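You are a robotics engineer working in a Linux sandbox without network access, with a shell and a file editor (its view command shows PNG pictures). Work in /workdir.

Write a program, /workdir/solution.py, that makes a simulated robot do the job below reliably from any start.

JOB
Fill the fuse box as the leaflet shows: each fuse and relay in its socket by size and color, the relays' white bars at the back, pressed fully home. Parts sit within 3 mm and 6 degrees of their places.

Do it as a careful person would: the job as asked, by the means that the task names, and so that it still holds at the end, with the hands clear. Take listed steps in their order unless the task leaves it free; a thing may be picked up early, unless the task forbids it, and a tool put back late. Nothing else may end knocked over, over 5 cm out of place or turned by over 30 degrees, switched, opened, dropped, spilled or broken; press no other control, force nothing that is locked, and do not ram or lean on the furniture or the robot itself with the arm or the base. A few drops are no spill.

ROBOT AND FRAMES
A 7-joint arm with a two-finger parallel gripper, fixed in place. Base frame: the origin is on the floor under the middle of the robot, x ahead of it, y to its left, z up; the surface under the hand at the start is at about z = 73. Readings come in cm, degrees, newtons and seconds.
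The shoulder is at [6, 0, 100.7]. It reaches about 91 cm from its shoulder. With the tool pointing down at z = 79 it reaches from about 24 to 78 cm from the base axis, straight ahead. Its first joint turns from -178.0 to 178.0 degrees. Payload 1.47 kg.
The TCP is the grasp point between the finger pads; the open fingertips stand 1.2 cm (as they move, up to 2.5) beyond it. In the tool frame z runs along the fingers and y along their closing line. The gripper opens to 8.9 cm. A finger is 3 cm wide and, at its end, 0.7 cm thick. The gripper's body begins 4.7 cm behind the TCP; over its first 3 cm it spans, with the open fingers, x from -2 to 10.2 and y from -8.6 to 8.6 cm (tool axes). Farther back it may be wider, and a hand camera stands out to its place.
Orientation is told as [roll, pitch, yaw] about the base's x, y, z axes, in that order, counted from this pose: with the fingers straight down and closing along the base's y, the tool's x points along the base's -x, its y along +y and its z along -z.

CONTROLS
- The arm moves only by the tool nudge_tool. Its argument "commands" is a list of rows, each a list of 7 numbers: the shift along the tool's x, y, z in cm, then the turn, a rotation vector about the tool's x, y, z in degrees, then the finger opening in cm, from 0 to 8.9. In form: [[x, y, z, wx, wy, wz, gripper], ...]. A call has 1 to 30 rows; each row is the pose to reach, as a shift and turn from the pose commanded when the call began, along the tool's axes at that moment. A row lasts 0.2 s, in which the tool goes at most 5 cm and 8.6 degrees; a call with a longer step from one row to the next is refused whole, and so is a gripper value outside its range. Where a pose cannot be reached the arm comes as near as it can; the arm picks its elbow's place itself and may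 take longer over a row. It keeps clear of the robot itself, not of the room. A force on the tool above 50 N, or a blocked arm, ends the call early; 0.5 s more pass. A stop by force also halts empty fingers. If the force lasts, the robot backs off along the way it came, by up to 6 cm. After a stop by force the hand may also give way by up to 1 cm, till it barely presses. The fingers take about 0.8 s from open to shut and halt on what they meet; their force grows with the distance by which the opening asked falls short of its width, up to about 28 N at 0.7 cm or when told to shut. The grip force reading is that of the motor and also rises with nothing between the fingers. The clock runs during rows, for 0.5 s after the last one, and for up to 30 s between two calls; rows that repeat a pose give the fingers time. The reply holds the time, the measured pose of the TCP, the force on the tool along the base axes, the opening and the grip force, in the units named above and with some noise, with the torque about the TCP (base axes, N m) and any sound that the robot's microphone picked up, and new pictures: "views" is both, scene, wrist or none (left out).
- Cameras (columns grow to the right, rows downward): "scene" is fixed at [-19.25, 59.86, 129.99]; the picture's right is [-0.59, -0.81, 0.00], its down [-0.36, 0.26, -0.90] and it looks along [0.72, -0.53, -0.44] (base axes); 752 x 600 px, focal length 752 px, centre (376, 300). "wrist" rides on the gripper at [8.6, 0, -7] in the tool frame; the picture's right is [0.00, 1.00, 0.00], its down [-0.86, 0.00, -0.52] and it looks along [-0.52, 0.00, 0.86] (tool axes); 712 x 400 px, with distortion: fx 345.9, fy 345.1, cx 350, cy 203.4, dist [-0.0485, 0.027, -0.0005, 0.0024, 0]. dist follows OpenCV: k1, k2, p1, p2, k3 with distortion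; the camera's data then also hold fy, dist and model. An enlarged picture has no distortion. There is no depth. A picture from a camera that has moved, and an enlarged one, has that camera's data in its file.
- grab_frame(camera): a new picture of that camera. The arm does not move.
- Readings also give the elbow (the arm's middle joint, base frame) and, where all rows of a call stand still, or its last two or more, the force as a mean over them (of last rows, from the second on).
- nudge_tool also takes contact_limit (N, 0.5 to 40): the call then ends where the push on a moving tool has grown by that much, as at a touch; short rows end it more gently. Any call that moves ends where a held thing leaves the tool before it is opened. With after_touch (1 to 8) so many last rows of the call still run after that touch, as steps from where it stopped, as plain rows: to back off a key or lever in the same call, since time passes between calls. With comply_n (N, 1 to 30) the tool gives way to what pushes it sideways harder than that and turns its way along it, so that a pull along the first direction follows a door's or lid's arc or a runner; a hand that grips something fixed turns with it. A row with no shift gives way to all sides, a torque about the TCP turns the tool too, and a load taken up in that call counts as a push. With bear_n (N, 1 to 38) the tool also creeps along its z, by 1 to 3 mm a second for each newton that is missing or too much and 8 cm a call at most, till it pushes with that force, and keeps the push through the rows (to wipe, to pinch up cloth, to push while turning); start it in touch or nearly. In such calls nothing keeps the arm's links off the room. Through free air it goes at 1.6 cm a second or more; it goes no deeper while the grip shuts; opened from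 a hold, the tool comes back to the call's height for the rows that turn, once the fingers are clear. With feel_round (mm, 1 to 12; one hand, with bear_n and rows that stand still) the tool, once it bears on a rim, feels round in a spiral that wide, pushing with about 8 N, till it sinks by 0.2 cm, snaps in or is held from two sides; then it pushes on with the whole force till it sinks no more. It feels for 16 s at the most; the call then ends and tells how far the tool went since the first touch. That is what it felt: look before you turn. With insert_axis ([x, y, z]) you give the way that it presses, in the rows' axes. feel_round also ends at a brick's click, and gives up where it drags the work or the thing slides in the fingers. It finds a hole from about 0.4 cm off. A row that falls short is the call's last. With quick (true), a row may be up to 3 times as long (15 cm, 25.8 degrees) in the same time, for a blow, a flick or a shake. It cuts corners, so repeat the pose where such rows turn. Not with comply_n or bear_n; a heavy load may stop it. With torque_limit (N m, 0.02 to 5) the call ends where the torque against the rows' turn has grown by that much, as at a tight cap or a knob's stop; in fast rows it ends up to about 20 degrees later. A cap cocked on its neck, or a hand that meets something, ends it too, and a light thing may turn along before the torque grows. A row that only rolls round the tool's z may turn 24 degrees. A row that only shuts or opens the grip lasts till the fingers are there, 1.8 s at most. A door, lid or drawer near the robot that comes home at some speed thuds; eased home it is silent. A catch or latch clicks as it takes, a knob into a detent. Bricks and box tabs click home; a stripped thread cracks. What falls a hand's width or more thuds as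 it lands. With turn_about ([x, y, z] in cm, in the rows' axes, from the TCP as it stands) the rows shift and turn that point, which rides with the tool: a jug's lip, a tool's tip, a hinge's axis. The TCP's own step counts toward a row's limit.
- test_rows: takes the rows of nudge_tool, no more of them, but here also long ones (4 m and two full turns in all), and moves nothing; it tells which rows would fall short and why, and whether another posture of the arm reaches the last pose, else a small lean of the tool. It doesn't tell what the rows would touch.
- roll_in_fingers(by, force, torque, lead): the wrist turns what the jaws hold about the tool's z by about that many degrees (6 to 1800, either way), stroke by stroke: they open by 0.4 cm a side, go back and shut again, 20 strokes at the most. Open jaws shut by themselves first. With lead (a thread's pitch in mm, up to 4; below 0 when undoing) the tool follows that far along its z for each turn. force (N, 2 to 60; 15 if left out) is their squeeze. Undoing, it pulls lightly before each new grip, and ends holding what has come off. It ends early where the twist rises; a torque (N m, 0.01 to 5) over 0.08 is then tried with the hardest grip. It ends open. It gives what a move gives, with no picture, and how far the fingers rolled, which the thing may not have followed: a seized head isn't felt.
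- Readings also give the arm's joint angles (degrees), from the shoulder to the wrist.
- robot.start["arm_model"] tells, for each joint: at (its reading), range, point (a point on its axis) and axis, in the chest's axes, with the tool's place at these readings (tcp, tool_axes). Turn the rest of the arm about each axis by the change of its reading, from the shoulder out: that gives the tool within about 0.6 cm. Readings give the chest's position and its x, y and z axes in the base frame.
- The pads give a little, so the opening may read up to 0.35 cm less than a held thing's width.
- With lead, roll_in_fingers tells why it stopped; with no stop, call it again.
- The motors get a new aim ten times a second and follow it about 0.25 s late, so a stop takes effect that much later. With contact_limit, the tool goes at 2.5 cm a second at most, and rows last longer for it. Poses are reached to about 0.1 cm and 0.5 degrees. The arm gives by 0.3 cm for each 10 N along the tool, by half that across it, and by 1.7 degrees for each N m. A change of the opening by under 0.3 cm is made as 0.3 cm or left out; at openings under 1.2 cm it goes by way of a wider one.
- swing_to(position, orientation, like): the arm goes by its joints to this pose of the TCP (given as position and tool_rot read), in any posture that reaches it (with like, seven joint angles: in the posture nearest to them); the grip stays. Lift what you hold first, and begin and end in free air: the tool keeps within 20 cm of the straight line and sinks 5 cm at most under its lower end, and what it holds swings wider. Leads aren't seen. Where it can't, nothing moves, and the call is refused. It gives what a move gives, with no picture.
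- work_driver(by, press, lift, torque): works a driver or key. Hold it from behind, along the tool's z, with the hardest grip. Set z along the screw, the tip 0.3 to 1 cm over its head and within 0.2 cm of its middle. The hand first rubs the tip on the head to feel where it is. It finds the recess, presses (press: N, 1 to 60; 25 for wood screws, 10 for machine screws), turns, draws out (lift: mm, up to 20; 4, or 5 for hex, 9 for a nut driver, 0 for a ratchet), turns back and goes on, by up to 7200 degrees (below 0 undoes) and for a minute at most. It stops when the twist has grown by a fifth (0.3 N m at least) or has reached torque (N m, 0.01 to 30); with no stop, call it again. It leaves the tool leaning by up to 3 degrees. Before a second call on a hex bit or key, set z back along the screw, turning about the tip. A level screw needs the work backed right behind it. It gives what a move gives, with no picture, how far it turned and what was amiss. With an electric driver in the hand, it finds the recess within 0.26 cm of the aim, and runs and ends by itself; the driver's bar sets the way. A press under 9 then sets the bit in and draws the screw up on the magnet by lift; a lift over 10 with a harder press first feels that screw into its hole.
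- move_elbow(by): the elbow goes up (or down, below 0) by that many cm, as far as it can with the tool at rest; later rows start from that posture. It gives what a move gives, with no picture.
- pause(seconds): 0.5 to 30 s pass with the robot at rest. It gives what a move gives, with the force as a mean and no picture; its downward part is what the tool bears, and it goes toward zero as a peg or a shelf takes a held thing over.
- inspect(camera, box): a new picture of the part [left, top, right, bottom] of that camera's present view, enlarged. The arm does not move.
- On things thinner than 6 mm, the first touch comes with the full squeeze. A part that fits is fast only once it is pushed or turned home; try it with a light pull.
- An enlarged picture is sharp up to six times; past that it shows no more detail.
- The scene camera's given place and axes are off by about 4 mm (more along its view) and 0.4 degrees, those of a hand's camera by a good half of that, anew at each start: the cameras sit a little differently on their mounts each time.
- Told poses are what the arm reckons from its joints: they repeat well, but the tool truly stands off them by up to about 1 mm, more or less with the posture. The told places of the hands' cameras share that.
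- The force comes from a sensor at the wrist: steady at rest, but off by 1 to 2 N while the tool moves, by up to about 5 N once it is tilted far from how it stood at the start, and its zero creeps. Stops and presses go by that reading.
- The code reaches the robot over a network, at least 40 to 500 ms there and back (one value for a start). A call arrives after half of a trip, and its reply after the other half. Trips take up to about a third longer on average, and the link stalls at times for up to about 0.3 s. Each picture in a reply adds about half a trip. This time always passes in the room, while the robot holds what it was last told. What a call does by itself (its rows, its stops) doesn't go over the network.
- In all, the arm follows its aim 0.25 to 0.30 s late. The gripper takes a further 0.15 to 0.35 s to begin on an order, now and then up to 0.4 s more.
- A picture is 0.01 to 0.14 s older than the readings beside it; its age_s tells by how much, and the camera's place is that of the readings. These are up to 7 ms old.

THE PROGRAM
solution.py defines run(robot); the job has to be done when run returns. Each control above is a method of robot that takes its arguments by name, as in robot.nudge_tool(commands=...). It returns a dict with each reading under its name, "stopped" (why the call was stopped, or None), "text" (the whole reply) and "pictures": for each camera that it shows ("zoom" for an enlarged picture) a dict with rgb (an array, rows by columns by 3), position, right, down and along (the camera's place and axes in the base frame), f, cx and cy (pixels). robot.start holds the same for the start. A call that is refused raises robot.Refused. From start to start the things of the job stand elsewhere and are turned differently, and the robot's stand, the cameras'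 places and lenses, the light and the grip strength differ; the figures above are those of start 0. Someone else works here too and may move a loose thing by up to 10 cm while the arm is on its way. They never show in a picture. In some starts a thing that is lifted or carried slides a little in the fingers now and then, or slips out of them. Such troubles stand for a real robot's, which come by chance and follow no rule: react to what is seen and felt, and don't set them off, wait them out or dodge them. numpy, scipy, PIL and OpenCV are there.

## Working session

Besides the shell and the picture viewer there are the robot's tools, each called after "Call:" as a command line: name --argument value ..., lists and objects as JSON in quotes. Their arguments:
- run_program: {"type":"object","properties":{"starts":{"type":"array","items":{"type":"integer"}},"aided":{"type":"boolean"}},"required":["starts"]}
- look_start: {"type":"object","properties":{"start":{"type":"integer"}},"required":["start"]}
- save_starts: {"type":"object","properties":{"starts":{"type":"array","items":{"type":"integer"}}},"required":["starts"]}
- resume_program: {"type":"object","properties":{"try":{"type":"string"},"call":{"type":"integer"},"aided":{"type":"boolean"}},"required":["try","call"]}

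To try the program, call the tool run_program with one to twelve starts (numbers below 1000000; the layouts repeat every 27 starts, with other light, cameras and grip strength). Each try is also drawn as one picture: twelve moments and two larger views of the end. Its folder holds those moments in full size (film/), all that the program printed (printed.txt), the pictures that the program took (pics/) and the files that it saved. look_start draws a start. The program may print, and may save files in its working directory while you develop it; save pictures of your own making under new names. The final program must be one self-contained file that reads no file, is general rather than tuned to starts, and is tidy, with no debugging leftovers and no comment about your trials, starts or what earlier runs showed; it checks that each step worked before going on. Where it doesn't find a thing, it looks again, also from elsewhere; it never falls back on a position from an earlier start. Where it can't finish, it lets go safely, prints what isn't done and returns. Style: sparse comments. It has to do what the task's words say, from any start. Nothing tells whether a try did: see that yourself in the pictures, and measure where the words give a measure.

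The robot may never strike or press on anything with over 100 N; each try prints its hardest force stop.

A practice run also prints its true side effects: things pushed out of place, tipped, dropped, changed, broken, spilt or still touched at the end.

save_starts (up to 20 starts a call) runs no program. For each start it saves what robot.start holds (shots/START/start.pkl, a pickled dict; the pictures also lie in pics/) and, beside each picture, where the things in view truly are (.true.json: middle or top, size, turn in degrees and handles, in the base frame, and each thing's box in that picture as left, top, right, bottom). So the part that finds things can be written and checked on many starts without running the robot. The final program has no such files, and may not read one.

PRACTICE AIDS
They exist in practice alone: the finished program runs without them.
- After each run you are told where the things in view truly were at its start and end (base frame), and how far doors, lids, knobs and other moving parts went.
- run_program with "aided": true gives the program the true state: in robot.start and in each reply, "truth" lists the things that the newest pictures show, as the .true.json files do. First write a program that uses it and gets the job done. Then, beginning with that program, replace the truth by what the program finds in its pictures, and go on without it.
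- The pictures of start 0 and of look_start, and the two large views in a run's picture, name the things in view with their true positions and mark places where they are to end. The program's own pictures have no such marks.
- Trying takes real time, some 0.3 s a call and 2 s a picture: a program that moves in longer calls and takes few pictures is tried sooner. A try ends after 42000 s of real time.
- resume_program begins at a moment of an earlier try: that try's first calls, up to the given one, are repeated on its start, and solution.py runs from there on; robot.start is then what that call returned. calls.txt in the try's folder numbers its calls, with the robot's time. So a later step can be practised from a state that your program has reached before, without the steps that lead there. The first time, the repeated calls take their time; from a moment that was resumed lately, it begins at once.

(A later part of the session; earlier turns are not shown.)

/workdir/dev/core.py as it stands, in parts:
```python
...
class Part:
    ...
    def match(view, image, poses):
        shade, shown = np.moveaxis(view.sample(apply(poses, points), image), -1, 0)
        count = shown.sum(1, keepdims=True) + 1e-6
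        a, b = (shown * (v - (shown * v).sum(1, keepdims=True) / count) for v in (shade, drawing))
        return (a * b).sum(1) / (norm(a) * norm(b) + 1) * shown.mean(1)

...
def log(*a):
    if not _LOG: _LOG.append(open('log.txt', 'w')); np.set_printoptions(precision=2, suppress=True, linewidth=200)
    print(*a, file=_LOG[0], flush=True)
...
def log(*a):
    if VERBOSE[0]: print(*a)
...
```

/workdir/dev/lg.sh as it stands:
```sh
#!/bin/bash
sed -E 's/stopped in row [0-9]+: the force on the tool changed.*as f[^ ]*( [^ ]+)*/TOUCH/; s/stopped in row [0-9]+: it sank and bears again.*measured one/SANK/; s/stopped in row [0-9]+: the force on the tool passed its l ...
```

Call:
run_program --starts '[195,117,189,191,193,199,201,204]' --aided true

```text
start 195: the program ran to its end; ended at 2363 s after 1483 calls; force stops 4, the hardest at 50 N; side effects: none; picture: runs/035_start195/film.png
truly, at the start (base frame, cm): black large relay middle [44.9, -38.6, 74.4], turned 51.0 degrees; grey large relay middle [54.3, -39.2, 74.4], turned 171.0 degrees; grey large relay middle [58.5, 33.5, 75.5], turned -180.0 degrees; black large relay middle [64.1, 27.7, 75.5], turned -180.0 degrees; blue small relay middle [77.5, -19.3, 73.8], turned 126.0 degrees; black small relay middle [40.0, 20.7, 73.8], turned -66.0 degrees; blue small relay middle [72.5, -36.1, 73.8], turned -139.0 degrees; black small relay middle [64.1, 33.5, 75.5], turned 90.0 degrees; pink cartridge fuse middle [64.0, -29.5, 75.3], turned 4.0 degrees; green cartridge fuse middle [70.5, 43.9, 73.6], turned 146.0 degrees; red cartridge fuse middle [45.9, 36.0, 73.6], turned -50.0 degrees; pink cartridge fuse middle [58.5, 39.3, 75.3], turned 90.0 degrees; yellow cartridge fuse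 middle [55.4, 17.6, 74.1], turned -97.0 degrees; green cartridge fuse middle [58.7, 21.3, 73.6], turned -105.0 degrees; orange maxi fuse middle [44.6, -30.6, 73.4], turned -40.0 degrees; yellow maxi fuse middle [59.7, -10.8, 73.4], turned 73.0 degrees
truly, at the end (base frame, cm): black large relay middle [65.7, -2.8, 78.0], turned -180.0 degrees; grey large relay middle [65.7, 2.4, 78.0], turned -180.0 degrees; grey large relay middle [65.7, 7.6, 78.0], turned 180.0 degrees; black large relay middle [65.7, 12.8, 78.0], turned -180.0 degrees; blue small relay middle [61.5, 12.8, 78.0], turned -180.0 degrees; black small relay middle [61.5, -2.8, 78.0], turned -180.0 degrees; blue small relay middle [61.5, 2.4, 78.0], turned 179.0 degrees; black small relay middle [61.5, 7.6, 78.0], turned -180.0 degrees; pink cartridge fuse middle [57.7, 13.5, 77.8], turned 0.0 degrees; green cartridge fuse middle [57.7, 10.1, 77.8], turned -179.0 degrees; red cartridge fuse middle [57.7, 6.7, 77.8], turned -180.0 degrees; pink cartridge fuse middle [57.7, 3.3, 77.8], turned 0.0 degrees; yellow cartridge fuse middle [57.7, -0.1, 77.8], turned -180.0 degrees; green cartridge fuse middle [57.7, -3.5, 77.8], turned -180.0 degrees; orange maxi fuse middle [53.5, 13.5, 77.7], turned 0.0 degrees; yellow maxi fuse middle [53.5, -3.5, 77.7], turned -180.0 degrees
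large relay 3 (grey): the part slipped out of the fingers
Every socket is filled.

start 117: the program ran to its end; ended at 2575 s after 1369 calls; force stops 4, the hardest at 57 N; side effects: none; picture: runs/035_start117/film.png
truly, at the start (base frame, cm): black large relay middle [49.8, -49.8, 74.4], turned 75.0 degrees; grey large relay middle [58.5, -39.3, 75.5], turned 90.0 degrees; grey large relay middle [58.5, 23.5, 75.5], turned 180.0 degrees; black large relay middle [64.1, 17.7, 75.5], turned 180.0 degrees; blue small relay middle [64.1, -27.7, 75.5], turned 180.0 degrees; black small relay middle [43.7, 29.5, 73.8], turned 79.0 degrees; blue small relay middle [58.6, -48.8, 73.8], turned -161.0 degrees; black small relay middle [75.3, 27.4, 73.8], turned -86.0 degrees; pink cartridge fuse middle [72.6, -30.3, 73.6], turned -37.0 degrees; green cartridge fuse middle [58.6, 42.7, 73.6], turned 79.0 degrees; red cartridge fuse middle [39.9, 34.7, 73.6], turned 50.0 degrees; pink cartridge fuse middle [58.5, 29.3, 75.3], turned 90.0 degrees; yellow cartridge fuse middle [45.9, -1.3, 73.6], turned -92.0 degrees; green cartridge fuse middle [58.5, 17.7, 75.3], turned -90.0 degrees; orange maxi fuse middle [47.4, -37.1, 73.4], turned 49.0 degrees; yellow maxi fuse middle [58.5, -27.7, 75.3], turned -90.0 degrees
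truly, at the end (base frame, cm): black large relay middle [65.7, -12.8, 78.0], turned 180.0 degrees; grey large relay middle [65.7, -7.6, 78.0], turned 180.0 degrees; grey large relay middle [65.7, -2.4, 78.0], turned 180.0 degrees; black large relay middle [65.7, 2.8, 78.0], turned 180.0 degrees; blue small relay middle [61.5, 2.8, 78.0], turned 180.0 degrees; black small relay middle [61.5, -12.8, 78.0], turned 179.0 degrees; blue small relay middle [61.5, -7.6, 78.0], turned -179.0 degrees; black small relay middle [61.5, -2.4, 78.0], turned -179.0 degrees; pink cartridge fuse middle [57.7, -6.7, 77.8], turned 180.0 degrees; green cartridge fuse middle [57.7, -13.5, 77.8], turned 180.0 degrees; red cartridge fuse middle [57.7, -3.3, 77.8], turned -179.0 degrees; pink cartridge fuse middle [57.7, 3.5, 77.8], turned 180.0 degrees; yellow cartridge fuse middle [57.7, -10.1, 77.8], turned 180.0 degrees; green cartridge fuse middle [57.7, 0.1, 77.8], turned 0.0 degrees; orange maxi fuse middle [53.5, -10.1, 77.7], turned 180.0 degrees; yellow maxi fuse middle [53.5, 0.1, 77.7], turned 180.0 degrees
large relay 4 (black): the part is no longer where it was
Every socket is filled.

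start 189: the program ran to its end; ended at 2827 s after 1480 calls; force stops 4, the hardest at 53 N; side effects: none; picture: runs/035_start189/film.png
truly, at the start (base frame, cm): black large relay middle [48.9, -42.5, 74.4], turned 113.0 degrees; grey large relay middle [58.5, -34.3, 75.5], turned 90.0 degrees; grey large relay middle [58.5, 28.5, 75.5], turned 180.0 degrees; black large relay middle [64.1, 22.7, 75.5], turned 180.0 degrees; blue small relay middle [71.8, -21.5, 73.8], turned -83.0 degrees; black small relay middle [41.8, 31.8, 73.8], turned -17.0 degrees; blue small relay middle [79.3, -37.1, 73.8], turned 56.0 degrees; black small relay middle [64.1, 28.5, 75.5], turned 90.0 degrees; pink cartridge fuse middle [78.6, -25.1, 73.6], turned 94.0 degrees; green cartridge fuse middle [68.4, 40.5, 73.6], turned 155.0 degrees; red cartridge fuse middle [55.1, 45.6, 73.6], turned 69.0 degrees; pink cartridge fuse middle [63.6, 42.2, 73.6], turned 50.0 degrees; yellow cartridge fuse middle [39.0, 4.9, 73.6], turned 91.0 degrees; green cartridge fuse middle [62.6, 15.7, 73.6], turned -74.0 degrees; orange maxi fuse middle [48.3, -30.7, 73.4], turned 165.0 degrees; yellow maxi fuse middle [58.5, -22.7, 75.3], turned -90.0 degrees
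truly, at the end (base frame, cm): black large relay middle [65.7, -7.8, 78.0], turned 179.0 degrees; grey large relay middle [65.7, -2.6, 78.0], turned -180.0 degrees; grey large relay middle [65.7, 2.6, 78.0], turned -180.0 degrees; black large relay middle [65.7, 7.8, 78.0], turned 180.0 degrees; blue small relay middle [61.5, -2.6, 78.0], turned 180.0 degrees; black small relay middle [61.5, -7.8, 78.0], turned 180.0 degrees; blue small relay middle [61.5, 7.8, 78.0], turned 179.0 degrees; black small relay middle [61.5, 2.6, 78.0], turned -180.0 degrees; pink cartridge fuse middle [57.7, -1.7, 77.8], turned 179.0 degrees; green cartridge fuse middle [57.7, 5.1, 77.8], turned 180.0 degrees; red cartridge fuse middle [57.7, 1.7, 77.8], turned 179.0 degrees; pink cartridge fuse middle [57.7, 8.5, 77.8], turned -1.0 degrees; yellow cartridge fuse middle [57.7, -5.1, 77.8], turned -180.0 degrees; green cartridge fuse middle [57.7, -8.5, 77.8], turned 180.0 degrees; orange maxi fuse middle [53.5, -5.1, 77.7], turned 180.0 degrees; yellow maxi fuse middle [53.5, 5.1, 77.7], turned 180.0 degrees
Every socket is filled.

start 191: the program ran to its end; ended at 2865 s after 1641 calls; force stops 2, the hardest at 50 N; side effects: none; picture: runs/035_start191/film.png
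truly, at the start (base frame, cm): black large relay middle [45.2, -40.8, 75.5], turned -179.0 degrees; grey large relay middle [50.8, -37.8, 75.5], turned 91.0 degrees; grey large relay middle [58.5, 28.5, 75.5], turned 180.0 degrees; black large relay middle [64.1, 22.7, 75.5], turned 180.0 degrees; blue small relay middle [79.1, -18.1, 73.8], turned 4.0 degrees; black small relay middle [41.3, 20.4, 73.8], turned 27.0 degrees; blue small relay middle [75.4, -25.2, 73.8], turned -149.0 degrees; black small relay middle [75.1, 33.3, 73.8], turned 162.0 degrees; pink cartridge fuse middle [63.6, -33.1, 73.6], turned 133.0 degrees; green cartridge fuse middle [55.3, 44.7, 73.6], turned -163.0 degrees; red cartridge fuse middle [44.1, 37.9, 73.6], turned 151.0 degrees; pink cartridge fuse middle [58.5, 34.3, 75.3], turned 90.0 degrees; yellow cartridge fuse middle [52.7, 14.1, 74.1], turned 12.0 degrees; green cartridge fuse middle [58.5, 22.7, 75.3], turned -90.0 degrees; orange maxi fuse middle [45.1, -35.0, 75.3], turned -89.0 degrees; yellow maxi fuse middle [59.9, -15.6, 73.7], turned -112.0 degrees
truly, at the end (base frame, cm): black large relay middle [65.7, -7.8, 78.0], turned 179.0 degrees; grey large relay middle [65.7, 2.6, 78.0], turned -180.0 degrees; grey large relay middle [65.7, -2.6, 78.0], turned 180.0 degrees; black large relay middle [65.7, 7.8, 78.0], turned -180.0 degrees; blue small relay middle [61.5, 7.8, 78.0], turned 180.0 degrees; black small relay middle [61.5, -7.8, 78.0], turned -179.0 degrees; blue small relay middle [61.5, -2.6, 78.0], turned 180.0 degrees; black small relay middle [61.5, 2.6, 78.0], turned 180.0 degrees; pink cartridge fuse middle [57.7, -1.7, 77.8], turned 178.0 degrees; green cartridge fuse middle [57.7, -8.5, 77.8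], turned 179.0 degrees; red cartridge fuse middle [57.7, 1.7, 77.8], turned 180.0 degrees; pink cartridge fuse middle [57.7, 8.5, 77.8], turned -180.0 degrees; yellow cartridge fuse middle [57.7, -5.1, 77.8], turned -180.0 degrees; green cartridge fuse middle [57.7, 5.1, 77.8], turned -1.0 degrees; orange maxi fuse middle [53.5, -5.1, 77.7], turned 0.0 degrees; yellow maxi fuse middle [53.5, -8.5, 77.7], turned 180.0 degrees
small relay 4 (black): the part slipped out of the fingers
Every socket is filled.

start 193: the program ran to its end; ended at 2616 s after 1423 calls; force stops 0; side effects: none; picture: runs/035_start193/film.png
truly, at the start (base frame, cm): black large relay middle [41.5, -46.8, 74.4], turned 137.0 degrees; grey large relay middle [58.5, -34.3, 75.5], turned 90.0 degrees; grey large relay middle [58.5, 28.5, 75.5], turned 180.0 degrees; black large relay middle [68.0, 24.1, 74.4], turned -163.0 degrees; blue small relay middle [71.6, -25.1, 73.8], turned -171.0 degrees; black small relay middle [38.3, 16.5, 73.8], turned -142.0 degrees; blue small relay middle [72.6, -35.7, 73.8], turned 46.0 degrees; black small relay middle [73.8, 25.9, 73.8], turned 115.0 degrees; pink cartridge fuse middle [64.1, -28.5, 75.3], turned 180.0 degrees; green cartridge fuse middle [64.1, 34.3, 75.3], turned 90.0 degrees; red cartridge fuse middle [52.9, 37.2, 75.3], turned -90.0 degrees; pink cartridge fuse middle [58.5, 34.3, 75.3], turned 90.0 degrees; yellow cartridge fuse middle [39.8, 10.3, 73.6], turned -97.0 degrees; green cartridge fuse middle [57.6, 14.1, 74.1], turned 175.0 degrees; orange maxi fuse middle [43.5, -27.0, 73.4], turned 169.0 degrees; yellow maxi fuse middle [58.5, -22.7, 75.3], turned -90.0 degrees
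truly, at the end (base frame, cm): black large relay middle [65.7, 7.8, 78.0], turned -179.0 degrees; grey large relay middle [65.7, 2.6, 78.0], turned 180.0 degrees; grey large relay middle [65.7, -2.6, 78.0], turned 180.0 degrees; black large relay middle [65.7, -7.8, 78.0], turned -180.0 degrees; blue small relay middle [61.5, -2.6, 78.0], turned 180.0 degrees; black small relay middle [61.5, 2.6, 78.0], turned -180.0 degrees; blue small relay middle [61.5, 7.8, 78.0], turned 180.0 degrees; black small relay middle [61.5, -7.8, 78.0], turned 179.0 degrees; pink cartridge fuse middle [57.7, 8.5, 77.8], turned -180.0 degrees; green cartridge fuse middle [57.7, 5.1, 77.8], turned 180.0 degrees; red cartridge fuse middle [57.7, 1.7, 77.8], turned 180.0 degrees; pink cartridge fuse middle [57.7, -1.7, 77.8], turned -180.0 degrees; yellow cartridge fuse middle [57.7, -5.1, 77.8], turned 180.0 degrees; green cartridge fuse middle [57.7, -8.5, 77.8], turned 180.0 degrees; orange maxi fuse middle [53.5, -5.1, 77.7], turned 180.0 degrees; yellow maxi fuse middle [53.5, 5.1, 77.7], turned 180.0 degrees
Every socket is filled.

start 199: the program ran to its end; ended at 2912 s after 1729 calls; force stops 6, the hardest at 50 N; side effects: none; picture: runs/035_start199/film.png
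truly, at the start (base frame, cm): black large relay middle [47.9, -42.6, 74.4], turned 4.0 degrees; grey large relay middle [47.8, -47.6, 74.4], turned 6.0 degrees; grey large relay middle [63.5, 23.5, 75.5], turned 180.0 degrees; black large relay middle [77.4, 10.8, 74.4], turned -123.0 degrees; blue small relay middle [75.8, -24.7, 73.8], turned -139.0 degrees; black small relay middle [40.1, 21.0, 73.8], turned 131.0 degrees; blue small relay middle [66.3, -45.7, 73.8], turned -89.0 degrees; black small relay middle [69.1, 23.5, 75.5], turned 90.0 degrees; pink cartridge fuse middle [76.4, -33.4, 73.6], turned 147.0 degrees; green cartridge fuse middle [73.7, 23.7, 73.6], turned -124.0 degrees; red cartridge fuse middle [58.0, 36.3, 73.6], turned 112.0 degrees; pink cartridge fuse middle [63.5, 29.3, 75.3], turned 90.0 degrees; yellow cartridge fuse middle [40.9, 1.0, 73.6], turned 120.0 degrees; green cartridge fuse middle [63.5, 17.7, 75.3], turned -90.0 degrees; orange maxi fuse middle [52.6, -37.1, 73.4], turned 154.0 degrees; yellow maxi fuse middle [63.5, -27.7, 75.3], turned -90.0 degrees
truly, at the end (base frame, cm): black large relay middle [70.7, 2.8, 78.0], turned 180.0 degrees; grey large relay middle [70.7, -7.6, 78.0], turned 179.0 degrees; grey large relay middle [70.7, -2.4, 78.0], turned 180.0 degrees; black large relay middle [70.7, -12.8, 78.0], turned 180.0 degrees; blue small relay middle [66.5, -7.6, 78.0], turned -180.0 degrees; black small relay middle [66.5, -12.8, 78.0], turned 180.0 degrees; blue small relay middle [66.5, 2.8, 78.0], turned -180.0 degrees; black small relay middle [66.5, -2.4, 78.0], turned 180.0 degrees; pink cartridge fuse middle [62.7, -6.7, 77.8], turned 180.0 degrees; green cartridge fuse middle [62.7, -13.5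, 77.7], turned -179.0 degrees; red cartridge fuse middle [62.7, -3.3, 77.8], turned 180.0 degrees; pink cartridge fuse middle [62.7, 3.5, 77.8], turned 180.0 degrees; yellow cartridge fuse middle [62.7, -10.1, 77.7], turned -179.0 degrees; green cartridge fuse middle [62.7, 0.1, 77.8], turned 0.0 degrees; orange maxi fuse middle [58.5, -10.1, 77.7], turned 180.0 degrees; yellow maxi fuse middle [58.5, 0.1, 77.7], turned 180.0 degrees
cartridge fuse 1 (pink): the part slipped out of the fingers
cartridge fuse 1 (pink): the part slipped out of the fingers
cartridge fuse 1 (pink): the hand met something on its way down
Every socket is filled.

start 201: the program ran to its end; ended at 2593 s after 1605 calls; force stops 0; side effects: none; picture: runs/035_start201/film.png
truly, at the start (base frame, cm): black large relay middle [47.0, -38.4, 74.4], turned 103.0 degrees; grey large relay middle [53.6, -42.6, 74.4], turned 98.0 degrees; grey large relay middle [58.5, 33.5, 75.5], turned 180.0 degrees; black large relay middle [64.1, 27.7, 75.5], turned 180.0 degrees; blue small relay middle [72.0, -18.5, 73.8], turned -124.0 degrees; black small relay middle [52.9, 36.4, 75.5], turned 90.0 degrees; blue small relay middle [76.1, -33.7, 73.8], turned 82.0 degrees; black small relay middle [79.5, 33.2, 73.8], turned -169.0 degrees; pink cartridge fuse middle [74.0, -26.3, 73.6], turned -173.0 degrees; green cartridge fuse middle [68.3, 47.6, 73.6], turned 40.0 degrees; red cartridge fuse middle [40.1, 33.1, 73.6], turned 137.0 degrees; pink cartridge fuse middle [54.9, 51.8, 73.6], turned 22.0 degrees; yellow cartridge fuse middle [53.7, 21.7, 73.6], turned 87.0 degrees; green cartridge fuse middle [58.5, 27.7, 75.3], turned -90.0 degrees; orange maxi fuse middle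 [41.7, -17.5, 73.4], turned 3.0 degrees; yellow maxi fuse middle [58.5, -17.7, 75.3], turned -90.0 degrees
truly, at the end (base frame, cm): black large relay middle [65.7, -2.8, 78.0], turned -180.0 degrees; grey large relay middle [65.7, 2.4, 78.0], turned -180.0 degrees; grey large relay middle [65.7, 7.6, 78.0], turned 180.0 degrees; black large relay middle [65.7, 12.8, 78.0], turned -180.0 degrees; blue small relay middle [61.5, 12.8, 78.0], turned -180.0 degrees; black small relay middle [61.5, 7.6, 77.9], turned -180.0 degrees; blue small relay middle [61.5, 2.4, 78.0], turned 179.0 degrees; black small relay middle [61.5, -2.8, 78.0], turned 180.0 degrees; pink cartridge fuse middle [57.7, 3.3, 77.8], turned 179.0 degrees; green cartridge fuse middle [57.7, -3.5, 77.8], turned -180.0 degrees; red cartridge fuse middle [57.7, 6.7, 77.8], turned 180.0 degrees; pink cartridge fuse middle [57.7, 13.5, 77.8], turned -2.0 degrees; yellow cartridge fuse middle [57.7, -0.1, 77.8], turned -180.0 degrees; green cartridge fuse middle [57.7, 10.1, 77.8], turned 0.0 degrees; orange maxi fuse middle [53.5, 13.5, 77.7], turned 0.0 degrees; yellow maxi fuse middle [53.5, 10.1, 77.7], turned 180.0 degrees
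cartridge fuse 1 (pink): the part slipped out of the fingers
maxi fuse 3 (blue): the part did not go home
Every socket is filled.

start 204: the program ran to its end; ended at 2140 s after 1371 calls; force stops 2, the hardest at 50 N; side effects: none; picture: runs/035_start204/film.png
truly, at the start (base frame, cm): black large relay middle [40.7, -39.9, 74.4], turned -67.0 degrees; grey large relay middle [50.7, -47.4, 74.4], turned 30.0 degrees; grey large relay middle [58.5, 23.5, 75.5], turned 180.0 degrees; black large relay middle [64.1, 17.7, 75.5], turned 180.0 degrees; blue small relay middle [72.0, -29.5, 73.8], turned -82.0 degrees; black small relay middle [52.9, 26.4, 75.5], turned 90.0 degrees; blue small relay middle [56.9, -48.4, 73.8], turned -88.0 degrees; black small relay middle [73.3, 26.2, 73.8], turned 94.0 degrees; pink cartridge fuse middle [77.3, -36.2, 73.6], turned 77.0 degrees; green cartridge fuse middle [79.3, 26.0, 73.6], turned -9.0 degrees; red cartridge fuse middle [49.9, 41.2, 73.6], turned 26.0 degrees; pink cartridge fuse middle [66.4, 43.5, 73.6], turned -78.0 degrees; yellow cartridge fuse middle [45.2, 12.0, 73.6], turned -56.0 degrees; green cartridge fuse middle [58.5, 17.7, 75.3], turned -90.0 degrees; orange maxi fuse middle [40.1, -31.8, 73.4], turned 83.0 degrees; yellow maxi fuse middle [58.5, -27.7, 75.3], turned -90.0 degrees
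truly, at the end (base frame, cm): black large relay middle [65.7, -12.8, 78.0], turned 180.0 degrees; grey large relay middle [65.7, -7.6, 78.0], turned 180.0 degrees; grey large relay middle [65.7, -2.4, 78.0], turned -180.0 degrees; black large relay middle [65.7, 2.8, 78.0], turned -179.0 degrees; blue small relay middle [61.5, -7.6, 78.0], turned -179.0 degrees; black small relay middle [61.5, -2.4, 78.0], turned -180.0 degrees; blue small relay middle [61.5, 2.8, 78.0], turned 180.0 degrees; black small relay middle [61.5, -12.8, 77.9], turned 179.0 degrees; pink cartridge fuse middle [57.7, -6.7, 77.8], turned -180.0 degrees; green cartridge fuse middle [57.7, -13.5, 77.8], turned 180.0 degrees; red cartridge fuse middle [57.7, -3.3, 77.8], turned -179.0 degrees; pink cartridge fuse middle [57.7, 3.5, 77.8], turned 1.0 degrees; yellow cartridge fuse middle [57.7, -10.1, 77.7], turned -179.0 degrees; green cartridge fuse middle [57.7, 0.1, 77.8], turned 1.0 degrees; orange maxi fuse middle [53.5, -10.1, 77.7], turned 180.0 degrees; yellow maxi fuse middle [53.5, 0.1, 77.7], turned 180.0 degrees
maxi fuse 1 (orange): the part did not go home
Every socket is filled.
```

```bash
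cd /workdir/dev; for s in 201 204; do echo == $s; ./lg.sh 035_start$s 150 | grep -v -e settle -e ^leaflet | grep -B16 -A3 -e "TROUBLE.*\(close\|lever\|home\)" | grep -v -e SOCKET -e '^--' -e load; done; grep -h CLOSE ../runs/035_*/log.txt | head; python - <<'E'
import glob,re,collections
R=[]
for f in sorted(glob.glob('/workdir/runs/035*/log.txt')):
    for l in open(f):
        m=re.match(r'   (down|felt|sunk) (\d+) \[([^\]]*)\]',l)
        if l.startswith('   held'): h=l.strip()
        if m and m[1]!='sunk': d=float(m[3].split()[2])
        elif m: R.append((f[14:26],m[2],d,float(m[3].split()[2]),h))
print(len(R),sorted(collections.Counter(round(r[3]-r[2],1) for r in R).items()),sum('SLID' in r[4] for r in R))
for r in R:
    if r[3]>-0.3 or abs(r[3]-r[2])>0.35: print(r)
E
```

```text
== 201
 held [ 0.01 -0.04 0.03] [ 0.6 -0.11 -0.37] 0.93 10.7 
 seen [39.7 23.79 73.29] 3 blue maxi fuse [39.68 23.82 73.37] [-0. 1. -0.01] 0.93 48
 pick 1269 blue maxi fuse [39.68 23.82 73.37] cost 8.2 width 2.9 open 4.1 skew 0 lean 51 -> 40
 hover [ 0.05 0.1 -0. ] 0.6 0.92 17.6
 gap 2.88 [-0.6 0.2 2.7]
 box error [ 0.01 -0.01 0.01] 2 0.002
 held [ 0.01 0.03 -0.05] [-1.22 0.76 -0.02] 0.91 15.6 
 held [-0.01 -0.05 -0.02] [ 1.08 -0.12 0.04] 0.91 15.7 
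 over 1297 [-0.02 -0.02 0.25] [-0.36 -0.13 -0.34] [ 0.3 0.6 -0.3] None 
 down 1298 [ 0.01 0.01 -0.39] [-0.36 -0.2 -0.28] [ 0.5 1. -0.1] TOUCH 
 held [ 0.01 -0.04 0.01] [ 0.33 0.03 -0.02] 0.95 13.8 
 sunk 1299 [-0. 0.04 -0.38] [-0.03 -0.17 -0.3 ] [ 0.5 1. -0.1] TOUCH 
 touch [0. 0.01 0.97] [0.4 0.7 0. ]
TROUBLE 1309 the part did not go home 
 posture differs [ 20. -1. -0. 129. -98. 23. 100.] [ -1. -1. 21. 129. -97. 23. 100.]
 posture differs [ 20. -1. -0. 129. -98. 23. 100.] [ -1. -1. 21. 129. -97. 23. 100.]
 survey 1374 3 3 4 [array([58.55, 33.25]), array([ 58.36, -23.95])]
== 204
 press 914 [0.08 0.04 0.42] [-3.1 0.8 13.5] None
 press 915 [ 0.06 0.08 -0.05] [-2. 1.6 20.9] snap None
 pick 916 orange maxi fuse [ 46.08 -28.01 73.48] cost 7.9 width 2.9 open 4.1 skew 0 lean 50 -> 40
 hover [ 0.02 -0.01 -0.02] 0.2 0.86 17.6
 gap 2.89 [0. 0.4 0.4]
 box error [ 0.01 0.01 -0.02] 1 0.002
 held [ 0.05 0.02 -0.04] [-0.75 -0.53 0.2 ] 0.94 15.4 
 held [-0.05 -0.07 -0.01] [ 1.24 -0.42 0.2 ] 0.96 15.7 
 over 947 [ 0.03 -0.04 0.23] [ 0.01 -0.11 -0.06] [-0.1 0.3 0.3] None 
 down 948 [-0.01 -0.03 -0.35] [ 0.11 -0.03 -0.12] [-0.3 0.3 -1.8] TOUCH 
 held [-0.01 -0.06 0.03] [0.38 0.01 0.09] 0.96 15.7 
 sunk 949 [-0.02 -0.08 -0.33] [ 0.5 -0.02 -0.03] [-0.3 0.3 -1.8] TOUCH 
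 touch [-0.01 0.02 0.97] [-0.2 0.3 0.4]
TROUBLE 959 the part did not go home 
 survey 1027 4 4 9 [array([ 58.44, -33.42]), array([58.47, 23.56])]
 seen [53.52 4.05 78.01] 3 orange maxi fuse [53.55 3.59 79.12] [-0. -0.02 1. ] 0.94 35 0.71 0.72 0.88
 seen [ 40.55 -31.71 73.81] 3 orange maxi fuse [ 40.69 -31.77 73.47] [ 0. 1. -0.01] 0.93 47
162 [(-0.2, 1), (-0.1, 2), (-0.0, 152), (0.1, 7)] 2
```

```bash
cd /workdir; cat src/i_job.py
```

```text
# ---------------------------------------------------------------- the job

HALF_IN = 0.45  # how far a part stands out of its socket before it is pressed
HEAVY = 1.7  # a load on the tool that no part alone can be, in newtons
DEAREST = 11  # the cost of a grasp beyond which the part is first laid ready


class Job:
    def __init__(self, robot):
        self.hand, self.scene = Hand(robot), None
        self.setbacks = (Trouble, robot.Refused, ValueError, IndexError, cv2.error)
        self.home, self.surveys = self.hand.T, 0
        self.failed = []  # the tool's poses that did not work for the socket at hand

    # ---- looking

    def sight_box(self, point):
        self.hand.look_at(point, Z - 0.3 * X, 42, (0,))
        found = find_box(self.hand.picture(), point[2])  #DEV
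        log('sight', found[0], found[1][:3, 3])  #DEV
        return found  #DEV
        return find_box(self.hand.picture(), point[2])

    def locate_box(self):
        hand = self.hand
        hand.grip(0)
        for x, y in itertools.product((64, 48), (0, 25, -25)):
            box = self.sight_box(np.array([x, y, TABLE_GUESS + BOX_HEIGHT]))[1]
            score, box = self.sight_box(np.clip(box[:3, 3], (40, -40, 0), (72, 40, 99)))
            if score > 0.33:
                break
        else:
            raise Trouble("the fuse box was not found")
        hand.scene = self.scene = Scene(box)
        self.locate_leaflet()
        views = []
        for aside, x, y, roll in ((-13, 0.2, 0, 0), (0, 0.5, 0, 0), (13, 0.2, 0, 0), (0, 0, 1, 90),
                                  (0, -0.7, 0, 0), (0, 0, -1, -90)):
            hand.look_at(apply(box, aside * Y), np.array([x, y, 1]), 24 if aside else 20, [roll])
            views.append(hand.picture())
        for reach in (0.8, 0.3):
            box, hand.lens = calibrate(views, box, hand.lens, reach)
        log('box', box[:3, 3], yaw_of(box), hand.lens)  #DEV
        hand.scene = self.scene = Scene(box, self.scene.leaflet)

    def locate_leaflet(self):
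        hand, scene = self.hand, self.scene
        guess, views = scene.box @ pose(position=(22, 0, -BOX_HEIGHT)), []
        for y in (-8, 8, 25, -25):
            hand.look_at(apply(guess, (0, y, 5)), np.array([-0.7, y / 40, 1]), 40, (0, 180))
            views.append(hand.picture())
            if len(views) > 1:
                score, scene.leaflet = find_leaflet(views, guess, (14, 35, 35))
                log('leaflet', score, scene.leaflet[:3, 3], yaw_of(scene.leaflet))  #DEV
                if score > 1.0:
                    return
        raise Trouble("the leaflet was not found")

    def survey(self, known=()):
        """Looks over the whole table, from other places each time, and finds every loose part.
        The known parts are taken on trust where something still shows at their places."""
        hand, scene, views = self.hand, self.scene, []
        hand.grip(0)
        if self.surveys:
            self.locate_leaflet()
        aside = 4 * turn(Z, 137 * self.surveys) @ X * (self.surveys > 0)
        self.surveys += 1
        for x, tilt, way in ((14, -0.35, 1), (-3, -0.1, -1), (-22, 0, 1)):
            for y in (-40, -15, 15, 40)[::way]:
                with suppress(Trouble):
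                    hand.look_at(apply(scene.box, (x, y, -BOX_HEIGHT)) + aside, Z + tilt * X, 32, (0, 180))
                    views.append(hand.picture())
        if len(views) < 4:
            raise Trouble("the table could not be looked over")
        scene.leaflet = find_leaflet(views, scene.leaflet, (1.5, 1.5, 3))[1]
        scene.find_table(views)
        scene.find_trays(views)
        scene.parts, tried = [], []
        spots = scene.spots(views, 0.12)
        scene.parts = [part for part in known
                       if scene.has_room(part) and any(norm((spot - part.middle)[:2]) < 1.3 for spot in spots)]
        log(' survey', hand.robot.n, len(known), len(scene.parts), len(spots), [T[:2, 3] for T in scene.trays])  #DEV
        self.search(lambda: scene.spots(views, 0.12), tried)
        if scene.missing():
            spots = scene.box_spots(self.box_views())
            self.search(lambda: spots, [])
        self.search(lambda: scene.spots(views, 0.04), tried)

    def search(self, candidates, tried):
        """Examines the likeliest spots, neighbours together, until no part is missing."""
        scene = self.scene
        while scene.missing() and len(tried) < 50:
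            spots = [spot for spot in candidates() if all(norm(spot - other) > 1 for other in tried)]
            spots = spots[:len(scene.missing())]
            if not spots:
                return
            tried += spots
            while spots:
                spots.sort(key=lambda spot: norm(spot - self.hand.position))
                group = [spot for spot in spots if norm(spot - spots[0]) < 13]
                spots = [spot for spot in spots if norm(spot - group[0]) >= 13]
                with suppress(Trouble):
                    self.examine(group)

    def box_views(self):
        return [self.hand.picture() for _ in self.hand.go_round(self.scene.box[:3, 3], reach=25)]

    def examine(self, spots):
        """Takes close-ups of the spots from several sides and notes the parts that they show."""
        hand, scene, views, found = self.hand, self.scene, [[] for _ in spots], []
        for _ in hand.go_round(np.mean(spots, 0), reach=22 if len(spots) == 1 else 27):
            camera = hand.camera_at(hand.T)
            for spot, own in zip(spots, views):
                if camera.shows(spot, 30) and not hidden(camera.eye, spot[None], grown(camera.fingers, 0.6))[0]:
                    own.append(hand.close_up(spot, 4.0))
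        for spot, own in zip(spots, views):
            part = scene.identify(own, spot, len(spots) == 1) if len(own) >= min(len(spots), 2) else None
            if part and (len(spots) == 1 or part.share > CLEAR and bar_seen(own, part) >= 0.5 * part.kind.keyed):
                scene.parts.append(part)
                found.append(part)
            elif len(spots) > 1:
                found += self.examine([spot])
        return found

    def held_pose(self, *blockers):
        """Measures how the part sits in the fingers."""
        hand, part = self.hand, self.hand.held
        views = [hand.close_up(apply(hand.T @ part.T, Z * 0.7), 3.4)]
        fit = fit_part(views, part.kind, hand.T @ part.T, list(blockers), FINE, (0.1, 2))
        first = fit  #DEV
        if fit.share < 0.84:
            fit = best_slid(views, part, hand.T, fit, list(blockers))
        log('   held', (inv(hand.T @ part.T) @ fit.T)[:3, 3], Rotation.from_matrix((inv(hand.T @ part.T) @ fit.T)[:3, :3]).as_rotvec(degrees=True), round(fit.share, 2), round(fit.length, 1), 'SLID %.2f' % first.share if fit is not first else '')  #DEV
        keep('held', views, fit, hand.T @ part.T)  #DEV
        if fit.share > 0.45:
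            part.T = inv(hand.T) @ fit.T

    def box_error(self):
        """How far the box seems to stand from its known place, in the arm's present posture."""
        hand, scene = self.hand, self.scene
        view = hand.picture()
        parts = [solid for part in scene.filled.values() for solid in part.solids[:1]]
        parts += placed(hand.T, hand.held.solids)
        places, pixels = sight_sockets(view, scene.box, [s for s in SOCKETS if s not in scene.filled], 0.3, parts)
        points = apply(scene.box, places)

        def misfit(shift):
            return np.r_[view.misses(points + shift, pixels), 0.15 * shift]

        shift = least_squares(misfit, np.zeros(3), loss="soft_l1", f_scale=0.02).x
        log('   box error', shift, len(places), np.abs(misfit(shift)).mean().round(3))  #DEV
        return shift

    # ---- handling

    def plan(self, part, goals, but=None, **options):
        return plan_transfer(self.hand.chain, part, goals, self.scene.obstacles(but or part), self.failed, **options)

    def entries(self, socket):
        seat = self.scene.seat(socket)
        return [seat @ flat_pose(0, 0, HALF_IN, yaw) for yaw in ((0,) if socket.kind.keyed else (0, 180))]

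    def pick(self, plan):
        hand, scene, part = self.hand, self.scene, plan.part
        goal = part.T @ plan.grasp
        log(' pick', self.hand.robot.n, part.colour, part.kind.name, part.middle, 'cost %.1f width %.1f open %.1f skew %d lean %.0f -> %.0f' % (plan.cost, plan.width, plan.opening, plan.skew, lean(goal), lean(plan.goal @ plan.grasp)))  #DEV
        hover = hand.above(goal, plan.opening)
        self.failed.append(goal)
        hand.travel(hover)
        unladen = hand.force[2]
        hand.grip(plan.opening)
        scene.parts.remove(part)
        views = [hand.close_up(part.middle, 3.5)]
        fit = fit_part(views, part.kind, part.T, scene.blockers(part.middle), (0.2, *FINE), (0.1, 2))
        log('   hover', fit.middle - part.middle, angle_between(fit.T, part.T).round(1), round(fit.share, 2), round(fit.length, 1))  #DEV
        keep('hover', views, fit, part.T)  #DEV
        if fit.length < 2:
            fit = part
        elif fit.share < 0.45 or norm(fit.middle - part.middle) > 0.3:
            raise Trouble("the part is no longer where it was")
        goal = shifted(goal, (fit.middle - part.middle) * (1, 1, 0))
        hand.line(goal, step=0.5, settle=1, contact_limit=6)
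        if norm(hand.position - goal[:3, 3]) > 0.35:
            log('   stop', hand.position - goal[:3, 3], hand.force)  #DEV
            raise Trouble("the hand met something on its way down")
        hand.settle(goal, Z * 2.4, 0.08)
        hand.grip(0)
        log('   gap', hand.gap, hand.force)  #DEV
        by_body = abs(hand.gap - part.kind.size[plan.axis]) < 0.2  # a finger may pass over the blades
        if not (by_body or plan.width - 0.35 < hand.gap < (plan.opening - 0.3 if plan.skew else plan.width + 0.2)):
            hand.grip(plan.opening)
            raise Trouble("the fingers did not close on the part")
        self.failed.pop()
        hand.held = replace(part, T=inv(hand.T) @ shifted(part.T, fit.middle - part.middle))
        hand.held.T = squared(hand.held, hand.gap)
        if not self.lift(unladen):
            self.pry(self.find_again(hand.let_go()))
            raise Trouble("the part was wedged in its tray")
        hand.line(hover, step=1.0)
        hand.check_hold()

    def lift(self, unladen):
        """Lifts a part a little, and lowers it again if something heavy hangs on it."""
        hand, start = self.hand, self.hand.T
        for height in (1.6, 3.0):
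            hand.line(shifted(start, height * way_up(start)), step=0.6, settle=1)
            hand.rest()
            log('   load', round(unladen - hand.force[2], 1))  #DEV
            if unladen - hand.force[2] > HEAVY:
                hand.line(start, step=0.4, contact_limit=10)
                return False
        return True

    def pry(self, part):
        """Levers a wedged part out of its tray, stroke by stroke, over one fingertip."""
        hand, scene = self.hand, self.scene
        trays = near(part.T[:3, 3], scene.surfaces[2:], 2)
        if not trays or part.T[2, 2] < 0.85:
            raise Trouble("the part is caught")
        tool, width, side = plan_pry(hand.chain, part, trays[0], scene.obstacles(part), self.failed)
        log(' pry', hand.robot.n, part.middle, width, side)  #DEV
        self.failed.append(tool)
        hand.travel(hand.above(tool, width + 1))
        unladen = hand.force[2]
        hand.grip(width + 1)
        scene.parts.remove(part)
        for _ in range(20):
            hand.line(tool, step=0.3, contact_limit=5)
            grasp = hand.T
            if norm(hand.position - tool[:3, 3]) > 1.1:
                break
            hand.grip(0)
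            if abs(hand.gap - width) > 0.4:
                break
            hand.tilt(side * STROKE, (0, side * (width / 2 + 0.7), fingertip(width)), contact_limit=20)
            log('   stroke', hand.position - tool[:3, 3], hand.force, hand.robot.last.get('torque'), hand.gap, hand.stopped)  #DEV
            hand.tilt(-side * angle_between(hand.T, tool), Z * fingertip(width), contact_limit=20)
            if self.lift(unladen):
                hand.held = replace(part, T=inv(grasp) @ shifted(part.T, 0.6 * Z))
                return hand.check_hold()
            hand.grip(width + 0.6)
        hand.grip(width + 1)
        hand.shift(5 * Z)
        raise Trouble("the part could not be levered out of its tray")

    def put_down(self, goal):
        hand = self.hand
        hand.travel(hand.above(goal @ inv(hand.held.T), hand.gap))
        self.held_pose()
        hand.line(shifted(goal, -0.05 * Z) @ inv(hand.held.T), step=0.4, contact_limit=5)
        hand.check_hold()
        part = hand.let_go()
        self.find_again(part)

    def find_again(self, part):
        """Withdraws from a part that has been moved, and sees how it lies now."""
        self.scene.parts.append(part)
        self.hand.rise()
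        self.hand.grip(0)
        self.scene.parts.remove(part)
        found = self.examine([part.middle])
        if not found:
            raise Trouble("the part is not where it was put")
        return found[0]

    def drag(self, part):
        """Slides a part into the open under the shut fingertips."""
        hand = self.hand
        tool, slide = plan_drag(hand.chain, part, self.scene.obstacles(part))
        log(' drag', hand.robot.n, part.middle, slide)  #DEV
        hand.grip(0)
        hand.travel(hand.above(tool, 0))
        hand.line(shifted(tool, -0.5 * Z), step=0.25, contact_limit=6)
        log('   on it', hand.position - tool[:3, 3], hand.force)  #DEV
        hand.shift(-0.12 * Z)
        log('   on it', hand.position - tool[:3, 3], hand.force)  #DEV
        hand.shift(slide, step=0.4, contact_limit=14)
        log('   dragged', hand.position - tool[:3, 3], hand.force)  #DEV
        self.scene.parts.remove(part)
        self.find_again(replace(part, T=shifted(part.T, (hand.position - tool[:3, 3]) * (1, 1, 0))))

    def clearings(self, part):
        """The ways to put a part down in the open, the handiest first."""
        for goals in self.scene.free_poses(part):
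            while plan := self.plan(part, goals):
                yield plan
                goals = [goal for goal in goals if goal is not plan.goal]

    def lay_ready(self, part, socket):
        """Moves a part to a free place, turned so that it can be taken to its socket."""
        scene, fallback = self.scene, None
        for plan in self.clearings(part):
            fallback = fallback or plan
            onward = self.plan(replace(part, T=plan.goal), self.entries(socket), part, margin=0.8)
            if onward and onward.cost < DEAREST - 0.5:
                break
        else:
            plan = fallback
        if not plan or plan.cost > 9:
            plan = self.plan(part, scene.carried_poses(part), skews=range(-45, 46, 15)) or plan
        if not plan:
            return self.drag(part)
        self.pick(plan)
        self.put_down(plan.goal)

    def insert(self, socket, entry):
        """Puts the held part's blades into the socket and lets go."""
        hand, scene, tips = self.hand, self.scene, -Z * socket.kind.pin

        def tool_at(height):
            return shifted(entry, error + Z * (height + socket.kind.pin - HALF_IN)) @ inv(hand.held.T)

        def depth():
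            return scene.box[2, 3] - apply(hand.T @ hand.held.T, tips)[2]

        def tell(what):  #DEV
            E = inv(shifted(scene.seat(socket), error)) @ hand.T @ hand.held.T  #DEV
            log('   ' + what, hand.robot.n, apply(E, tips), Rotation.from_matrix(entry[:3, :3].T @ (hand.T @ hand.held.T)[:3, :3]).as_rotvec(degrees=True), hand.force, hand.stopped, hand.heard)  #DEV

        error = np.zeros(3)
        hand.travel(hand.above(tool_at(0), hand.gap))
        error = self.box_error()
        for _ in range(3):
            self.held_pose()
            tool = entry @ inv(hand.held.T)
            if clearance(tool[None], hand_solids(hand.gap, hand.gap), scene.obstacles())[0] < -0.15:
                raise Trouble("the part has slid in the fingers")
            hand.line(tool_at(0.3), step=0.5, settle=1, contact_limit=8)
            hand.check_hold()
            self.held_pose()
            hand.settle(tool_at(0.2), apply(hand.held.T, tips), 0.035)
            tell('over')  #DEV
            hand.shift(-Z * (0.2 + socket.kind.pin - HALF_IN), step=0.12, contact_limit=5)
            hand.check_hold()
            tell('down')  #DEV
            if depth() < 0.35:
                hand.rows(np.zeros((3, 6)), bear_n=10, feel_round=3, insert_axis=(-hand.T[2, :3]).tolist())
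                hand.check_hold()
                tell('felt')  #DEV
            if depth() > 0.35:
                self.held_pose(*scene.blockers(entry[:3, 3]))  # it may only have slid up in the fingers
                tell('sunk')  #DEV
                if depth() > 0.2:
                    scene.filled[socket] = replace(hand.let_go(), T=entry)
                    return hand.rise()
            hand.shift(1.5 * Z, step=0.5)
            hand.check_hold()
        self.failed.append(tool_at(0))
        raise Trouble("the blades did not find the socket")

    def press(self, socket):
        """Presses a part home with the shut fingertips, and feels how high it stands."""
        hand, scene, part = self.hand, self.scene, self.scene.filled[socket]

        def proud():
            return hand.position[2] - tool[2, 3]

        hand.grip(0)
        top = Z * (socket.kind.size[2] + fingertip(0))
        tools = scene.seat(socket) @ pose(turn(Z, (0, 90, 180, 270)) @ turn(Y, 180), top)
        costs = hand.choices(tools)[1] + crowding(tools, hand.solids(), scene.obstacles(part), 90)
        tool = tools[(costs + (0, 1, 0, 1)).argmin()]
        hand.travel(shifted(tool, 3 * Z))
        hand.line(shifted(tool, 1.4 * Z), settle=1)
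        hand.settle(shifted(tool, 1.4 * Z), Z * 2.4, 0.08)
        hand.line(shifted(tool, -0.6 * Z), step=0.25, contact_limit=5)
        log('   touch', hand.position - tool[:3, 3], hand.force)  #DEV
        for force in (14, 22, 30, 38, 38) if -0.25 < proud() < 0.95 else ():
            hand.rows(np.zeros((8, 6)), bear_n=force, comply_n=3)
            log('   press', hand.robot.n, hand.position - tool[:3, 3], hand.force, hand.heard, hand.stopped)  #DEV
            if force > 20 and proud() < 0.06:
                break
        home = abs(proud()) < 0.25
        hand.shift(3.5 * Z, step=1.0)
        if not home:
            del scene.filled[socket]
            raise Trouble("the part did not go home")
        part.T = pose(part.T[:3, :3], scene.seat(socket)[:3, 3])

    def free_hand(self):
        """Lays down what the hand holds, in the open if it can get there, and withdraws."""
        hand = self.hand
        with suppress(*self.setbacks):
            hand.rise()
            if hand.held:
                spot = next(self.scene.free_spots(None))
                R = turn(Z, bearing(spot) - bearing(hand.position)) @ (hand.T @ hand.held.T)[:3, :3]
                self.put_down(resting(hand.held.kind, R, spot))
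        with suppress(*self.setbacks):
            if hand.held:
                hand.shift(Z * (self.scene.table - hand.position[2]), step=0.5, contact_limit=6)
                hand.let_go()
            hand.shift(5 * way_up(hand.T))

    # ---- the steps

    def fill(self, socket):
        for allowance in (0, 0, 2, 4, 8):
            parts = [part for part in self.scene.parts if socket.takes(part)]
            parts = [part for part in parts if self.scene.on_box(part)] or parts
            if not parts:
                raise Trouble("no such part was found")
            plans = [plan for part in parts if (plan := self.plan(part, self.entries(socket)))]
            plan = min(plans, key=lambda plan: plan.cost, default=None)
            if plan and plan.cost < DEAREST + allowance:
                self.pick(plan)
                self.insert(socket, plan.goal)
                return self.press(socket)
            self.lay_ready(parts[-1], socket)
        raise Trouble("the part could not be turned the right way")

    def attempt(self, step, socket):
        """Does a step; after a setback, frees the hand and looks everything over again."""
        log('SOCKET', socket, 'call', self.hand.robot.n, 'time', clock())  #DEV
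        state(self)  #DEV
        try:
            step(socket)
        except self.setbacks as trouble:
            print(f"{socket}: {trouble}")
            log('TROUBLE', self.hand.robot.n, trouble, trace(trouble))  #DEV
            self.free_hand()
            with suppress(*self.setbacks):
                self.survey([part for part in self.scene.parts if part.share > CLEAR and not socket.takes(part)])

    def doubtful(self):
        """The filled sockets whose parts don't show at their seats."""
        scene, views = self.scene, self.box_views()
        for socket, part in list(scene.filled.items()):
            seated = pose(part.T[:3, :3], scene.seat(socket)[:3, 3])
            fit = fit_part(views, part.kind, seated, scene.blockers(part.middle, part), ROUGH, (0.3, 2))
            log('  check', socket, fit.T[:3, 3] - seated[:3, 3], angle_between(fit.T, seated).round(1), round(fit.share, 2), round(fit.length))  #DEV
            if fit.share < 0.5 or norm(fit.T[:3, 3] - seated[:3, 3]) > 0.25 or part.T[2, 3] > seated[2, 3] + 0.1:
                yield socket

    def work(self):
        for _ in range(3):
            with suppress(*self.setbacks):
                self.locate_box()
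                self.survey()
                if self.scene.missing():
                    self.survey(self.scene.parts)
                break
        else:
            raise Trouble("the fuse box, its leaflet and the table could not be made out")
        for tries in (10, 3, 2):
            for socket in SOCKETS:
                self.failed = []
                for _ in range(tries):
                    if socket not in self.scene.filled:
                        self.attempt(self.fill, socket)
            for socket in self.doubtful():
                self.attempt(self.press, socket)
            if len(self.scene.filled) == len(SOCKETS):
                return


def run(robot):
    robot = Rec(robot)  #DEV
    job = Job(robot)
    try:
        job.work()
    except job.setbacks as trouble:
        print(f"Stopped: {trouble}")
    job.free_hand()
    with suppress(*job.setbacks):
        job.hand.travel(job.home)
    empty = [str(socket) for socket in SOCKETS if not job.scene or socket not in job.scene.filled]
    print("Not done: " + ", ".join(empty) if empty else "Every socket is filled.")
```

```bash
cd /workdir; cat dev/final.sh dev/build.sh dev/lint.py; wc -l src/*.py; ls
```

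```text
#!/bin/bash
cd /workdir; cat src/*.py | grep -v '#DEV$' > solution.py; python -m pyflakes solution.py; wc -l solution.py
#!/bin/bash
# build.sh: concatenates src into dev/core.py (offline) and solution.py (with recorder)
cd /workdir; cat src/*.py dev/recorder.py "$@" > solution.py
(cat src/*.py dev/recorder.py; echo; echo 'VERBOSE=[0]
def log(*a):
    if VERBOSE[0]: print(*a)
def keep(*a): pass') > dev/core.py
python -m pyflakes solution.py 2>/dev/null | head
import ast,collections,re
s=open('/workdir/solution.py').read();t=ast.parse(s)
uses=collections.Counter()
for n in ast.walk(t):
    if isinstance(n,ast.Name) and isinstance(n.ctx,ast.Load): uses[n.id]+=1
    if isinstance(n,ast.Attribute) and isinstance(n.ctx,ast.Load): uses[n.attr]+=1
defs=set()
for n in ast.walk(t):
    if isinstance(n,(ast.FunctionDef,ast.ClassDef)): defs.add(n.name)
    if isinstance(n,(ast.Name,)) and isinstance(n.ctx,ast.Store): defs.add(n.id)
    if isinstance(n,ast.Attribute) and isinstance(n.ctx,ast.Store): defs.add(n.attr)
    if isinstance(n,ast.alias): defs.add(n.asname or n.name)
    if isinstance(n,ast.arg): defs.add(n.arg)
    if isinstance(n,ast.ExceptHandler) and n.name: defs.add(n.name)
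print('unused',sorted(d for d in defs if not uses[d]))
import builtins
print('undefined',sorted({n.id for n in ast.walk(t) if isinstance(n,ast.Name)}-defs-set(dir(builtins))))
for f in ast.walk(t):
    if isinstance(f,ast.FunctionDef):
        st={n.id for n in ast.walk(f) if isinstance(n,ast.Name) and isinstance(n.ctx,ast.Store)}|{a.arg for a in f.args.args}
        ld={n.id for n in ast.walk(f) if isinstance(n,ast.Name) and isinstance(n.ctx,ast.Load)}
        if st-ld-{'_','self'}: print(f.name,st-ld)
print('long',[(i+1,len(l)) for i,l in enumerate(s.splitlines()) if len(l)>120])
  166 src/a_geom.py
  110 src/b_things.py
  193 src/c_arm.py
  168 src/d_view.py
  215 src/e_fit.py
  241 src/f_scene.py
  145 src/g_plan.py
  154 src/h_hand.py
  468 src/i_job.py
 1860 total
dev
pics
runs
shots
solution.py
src
start0
v
```

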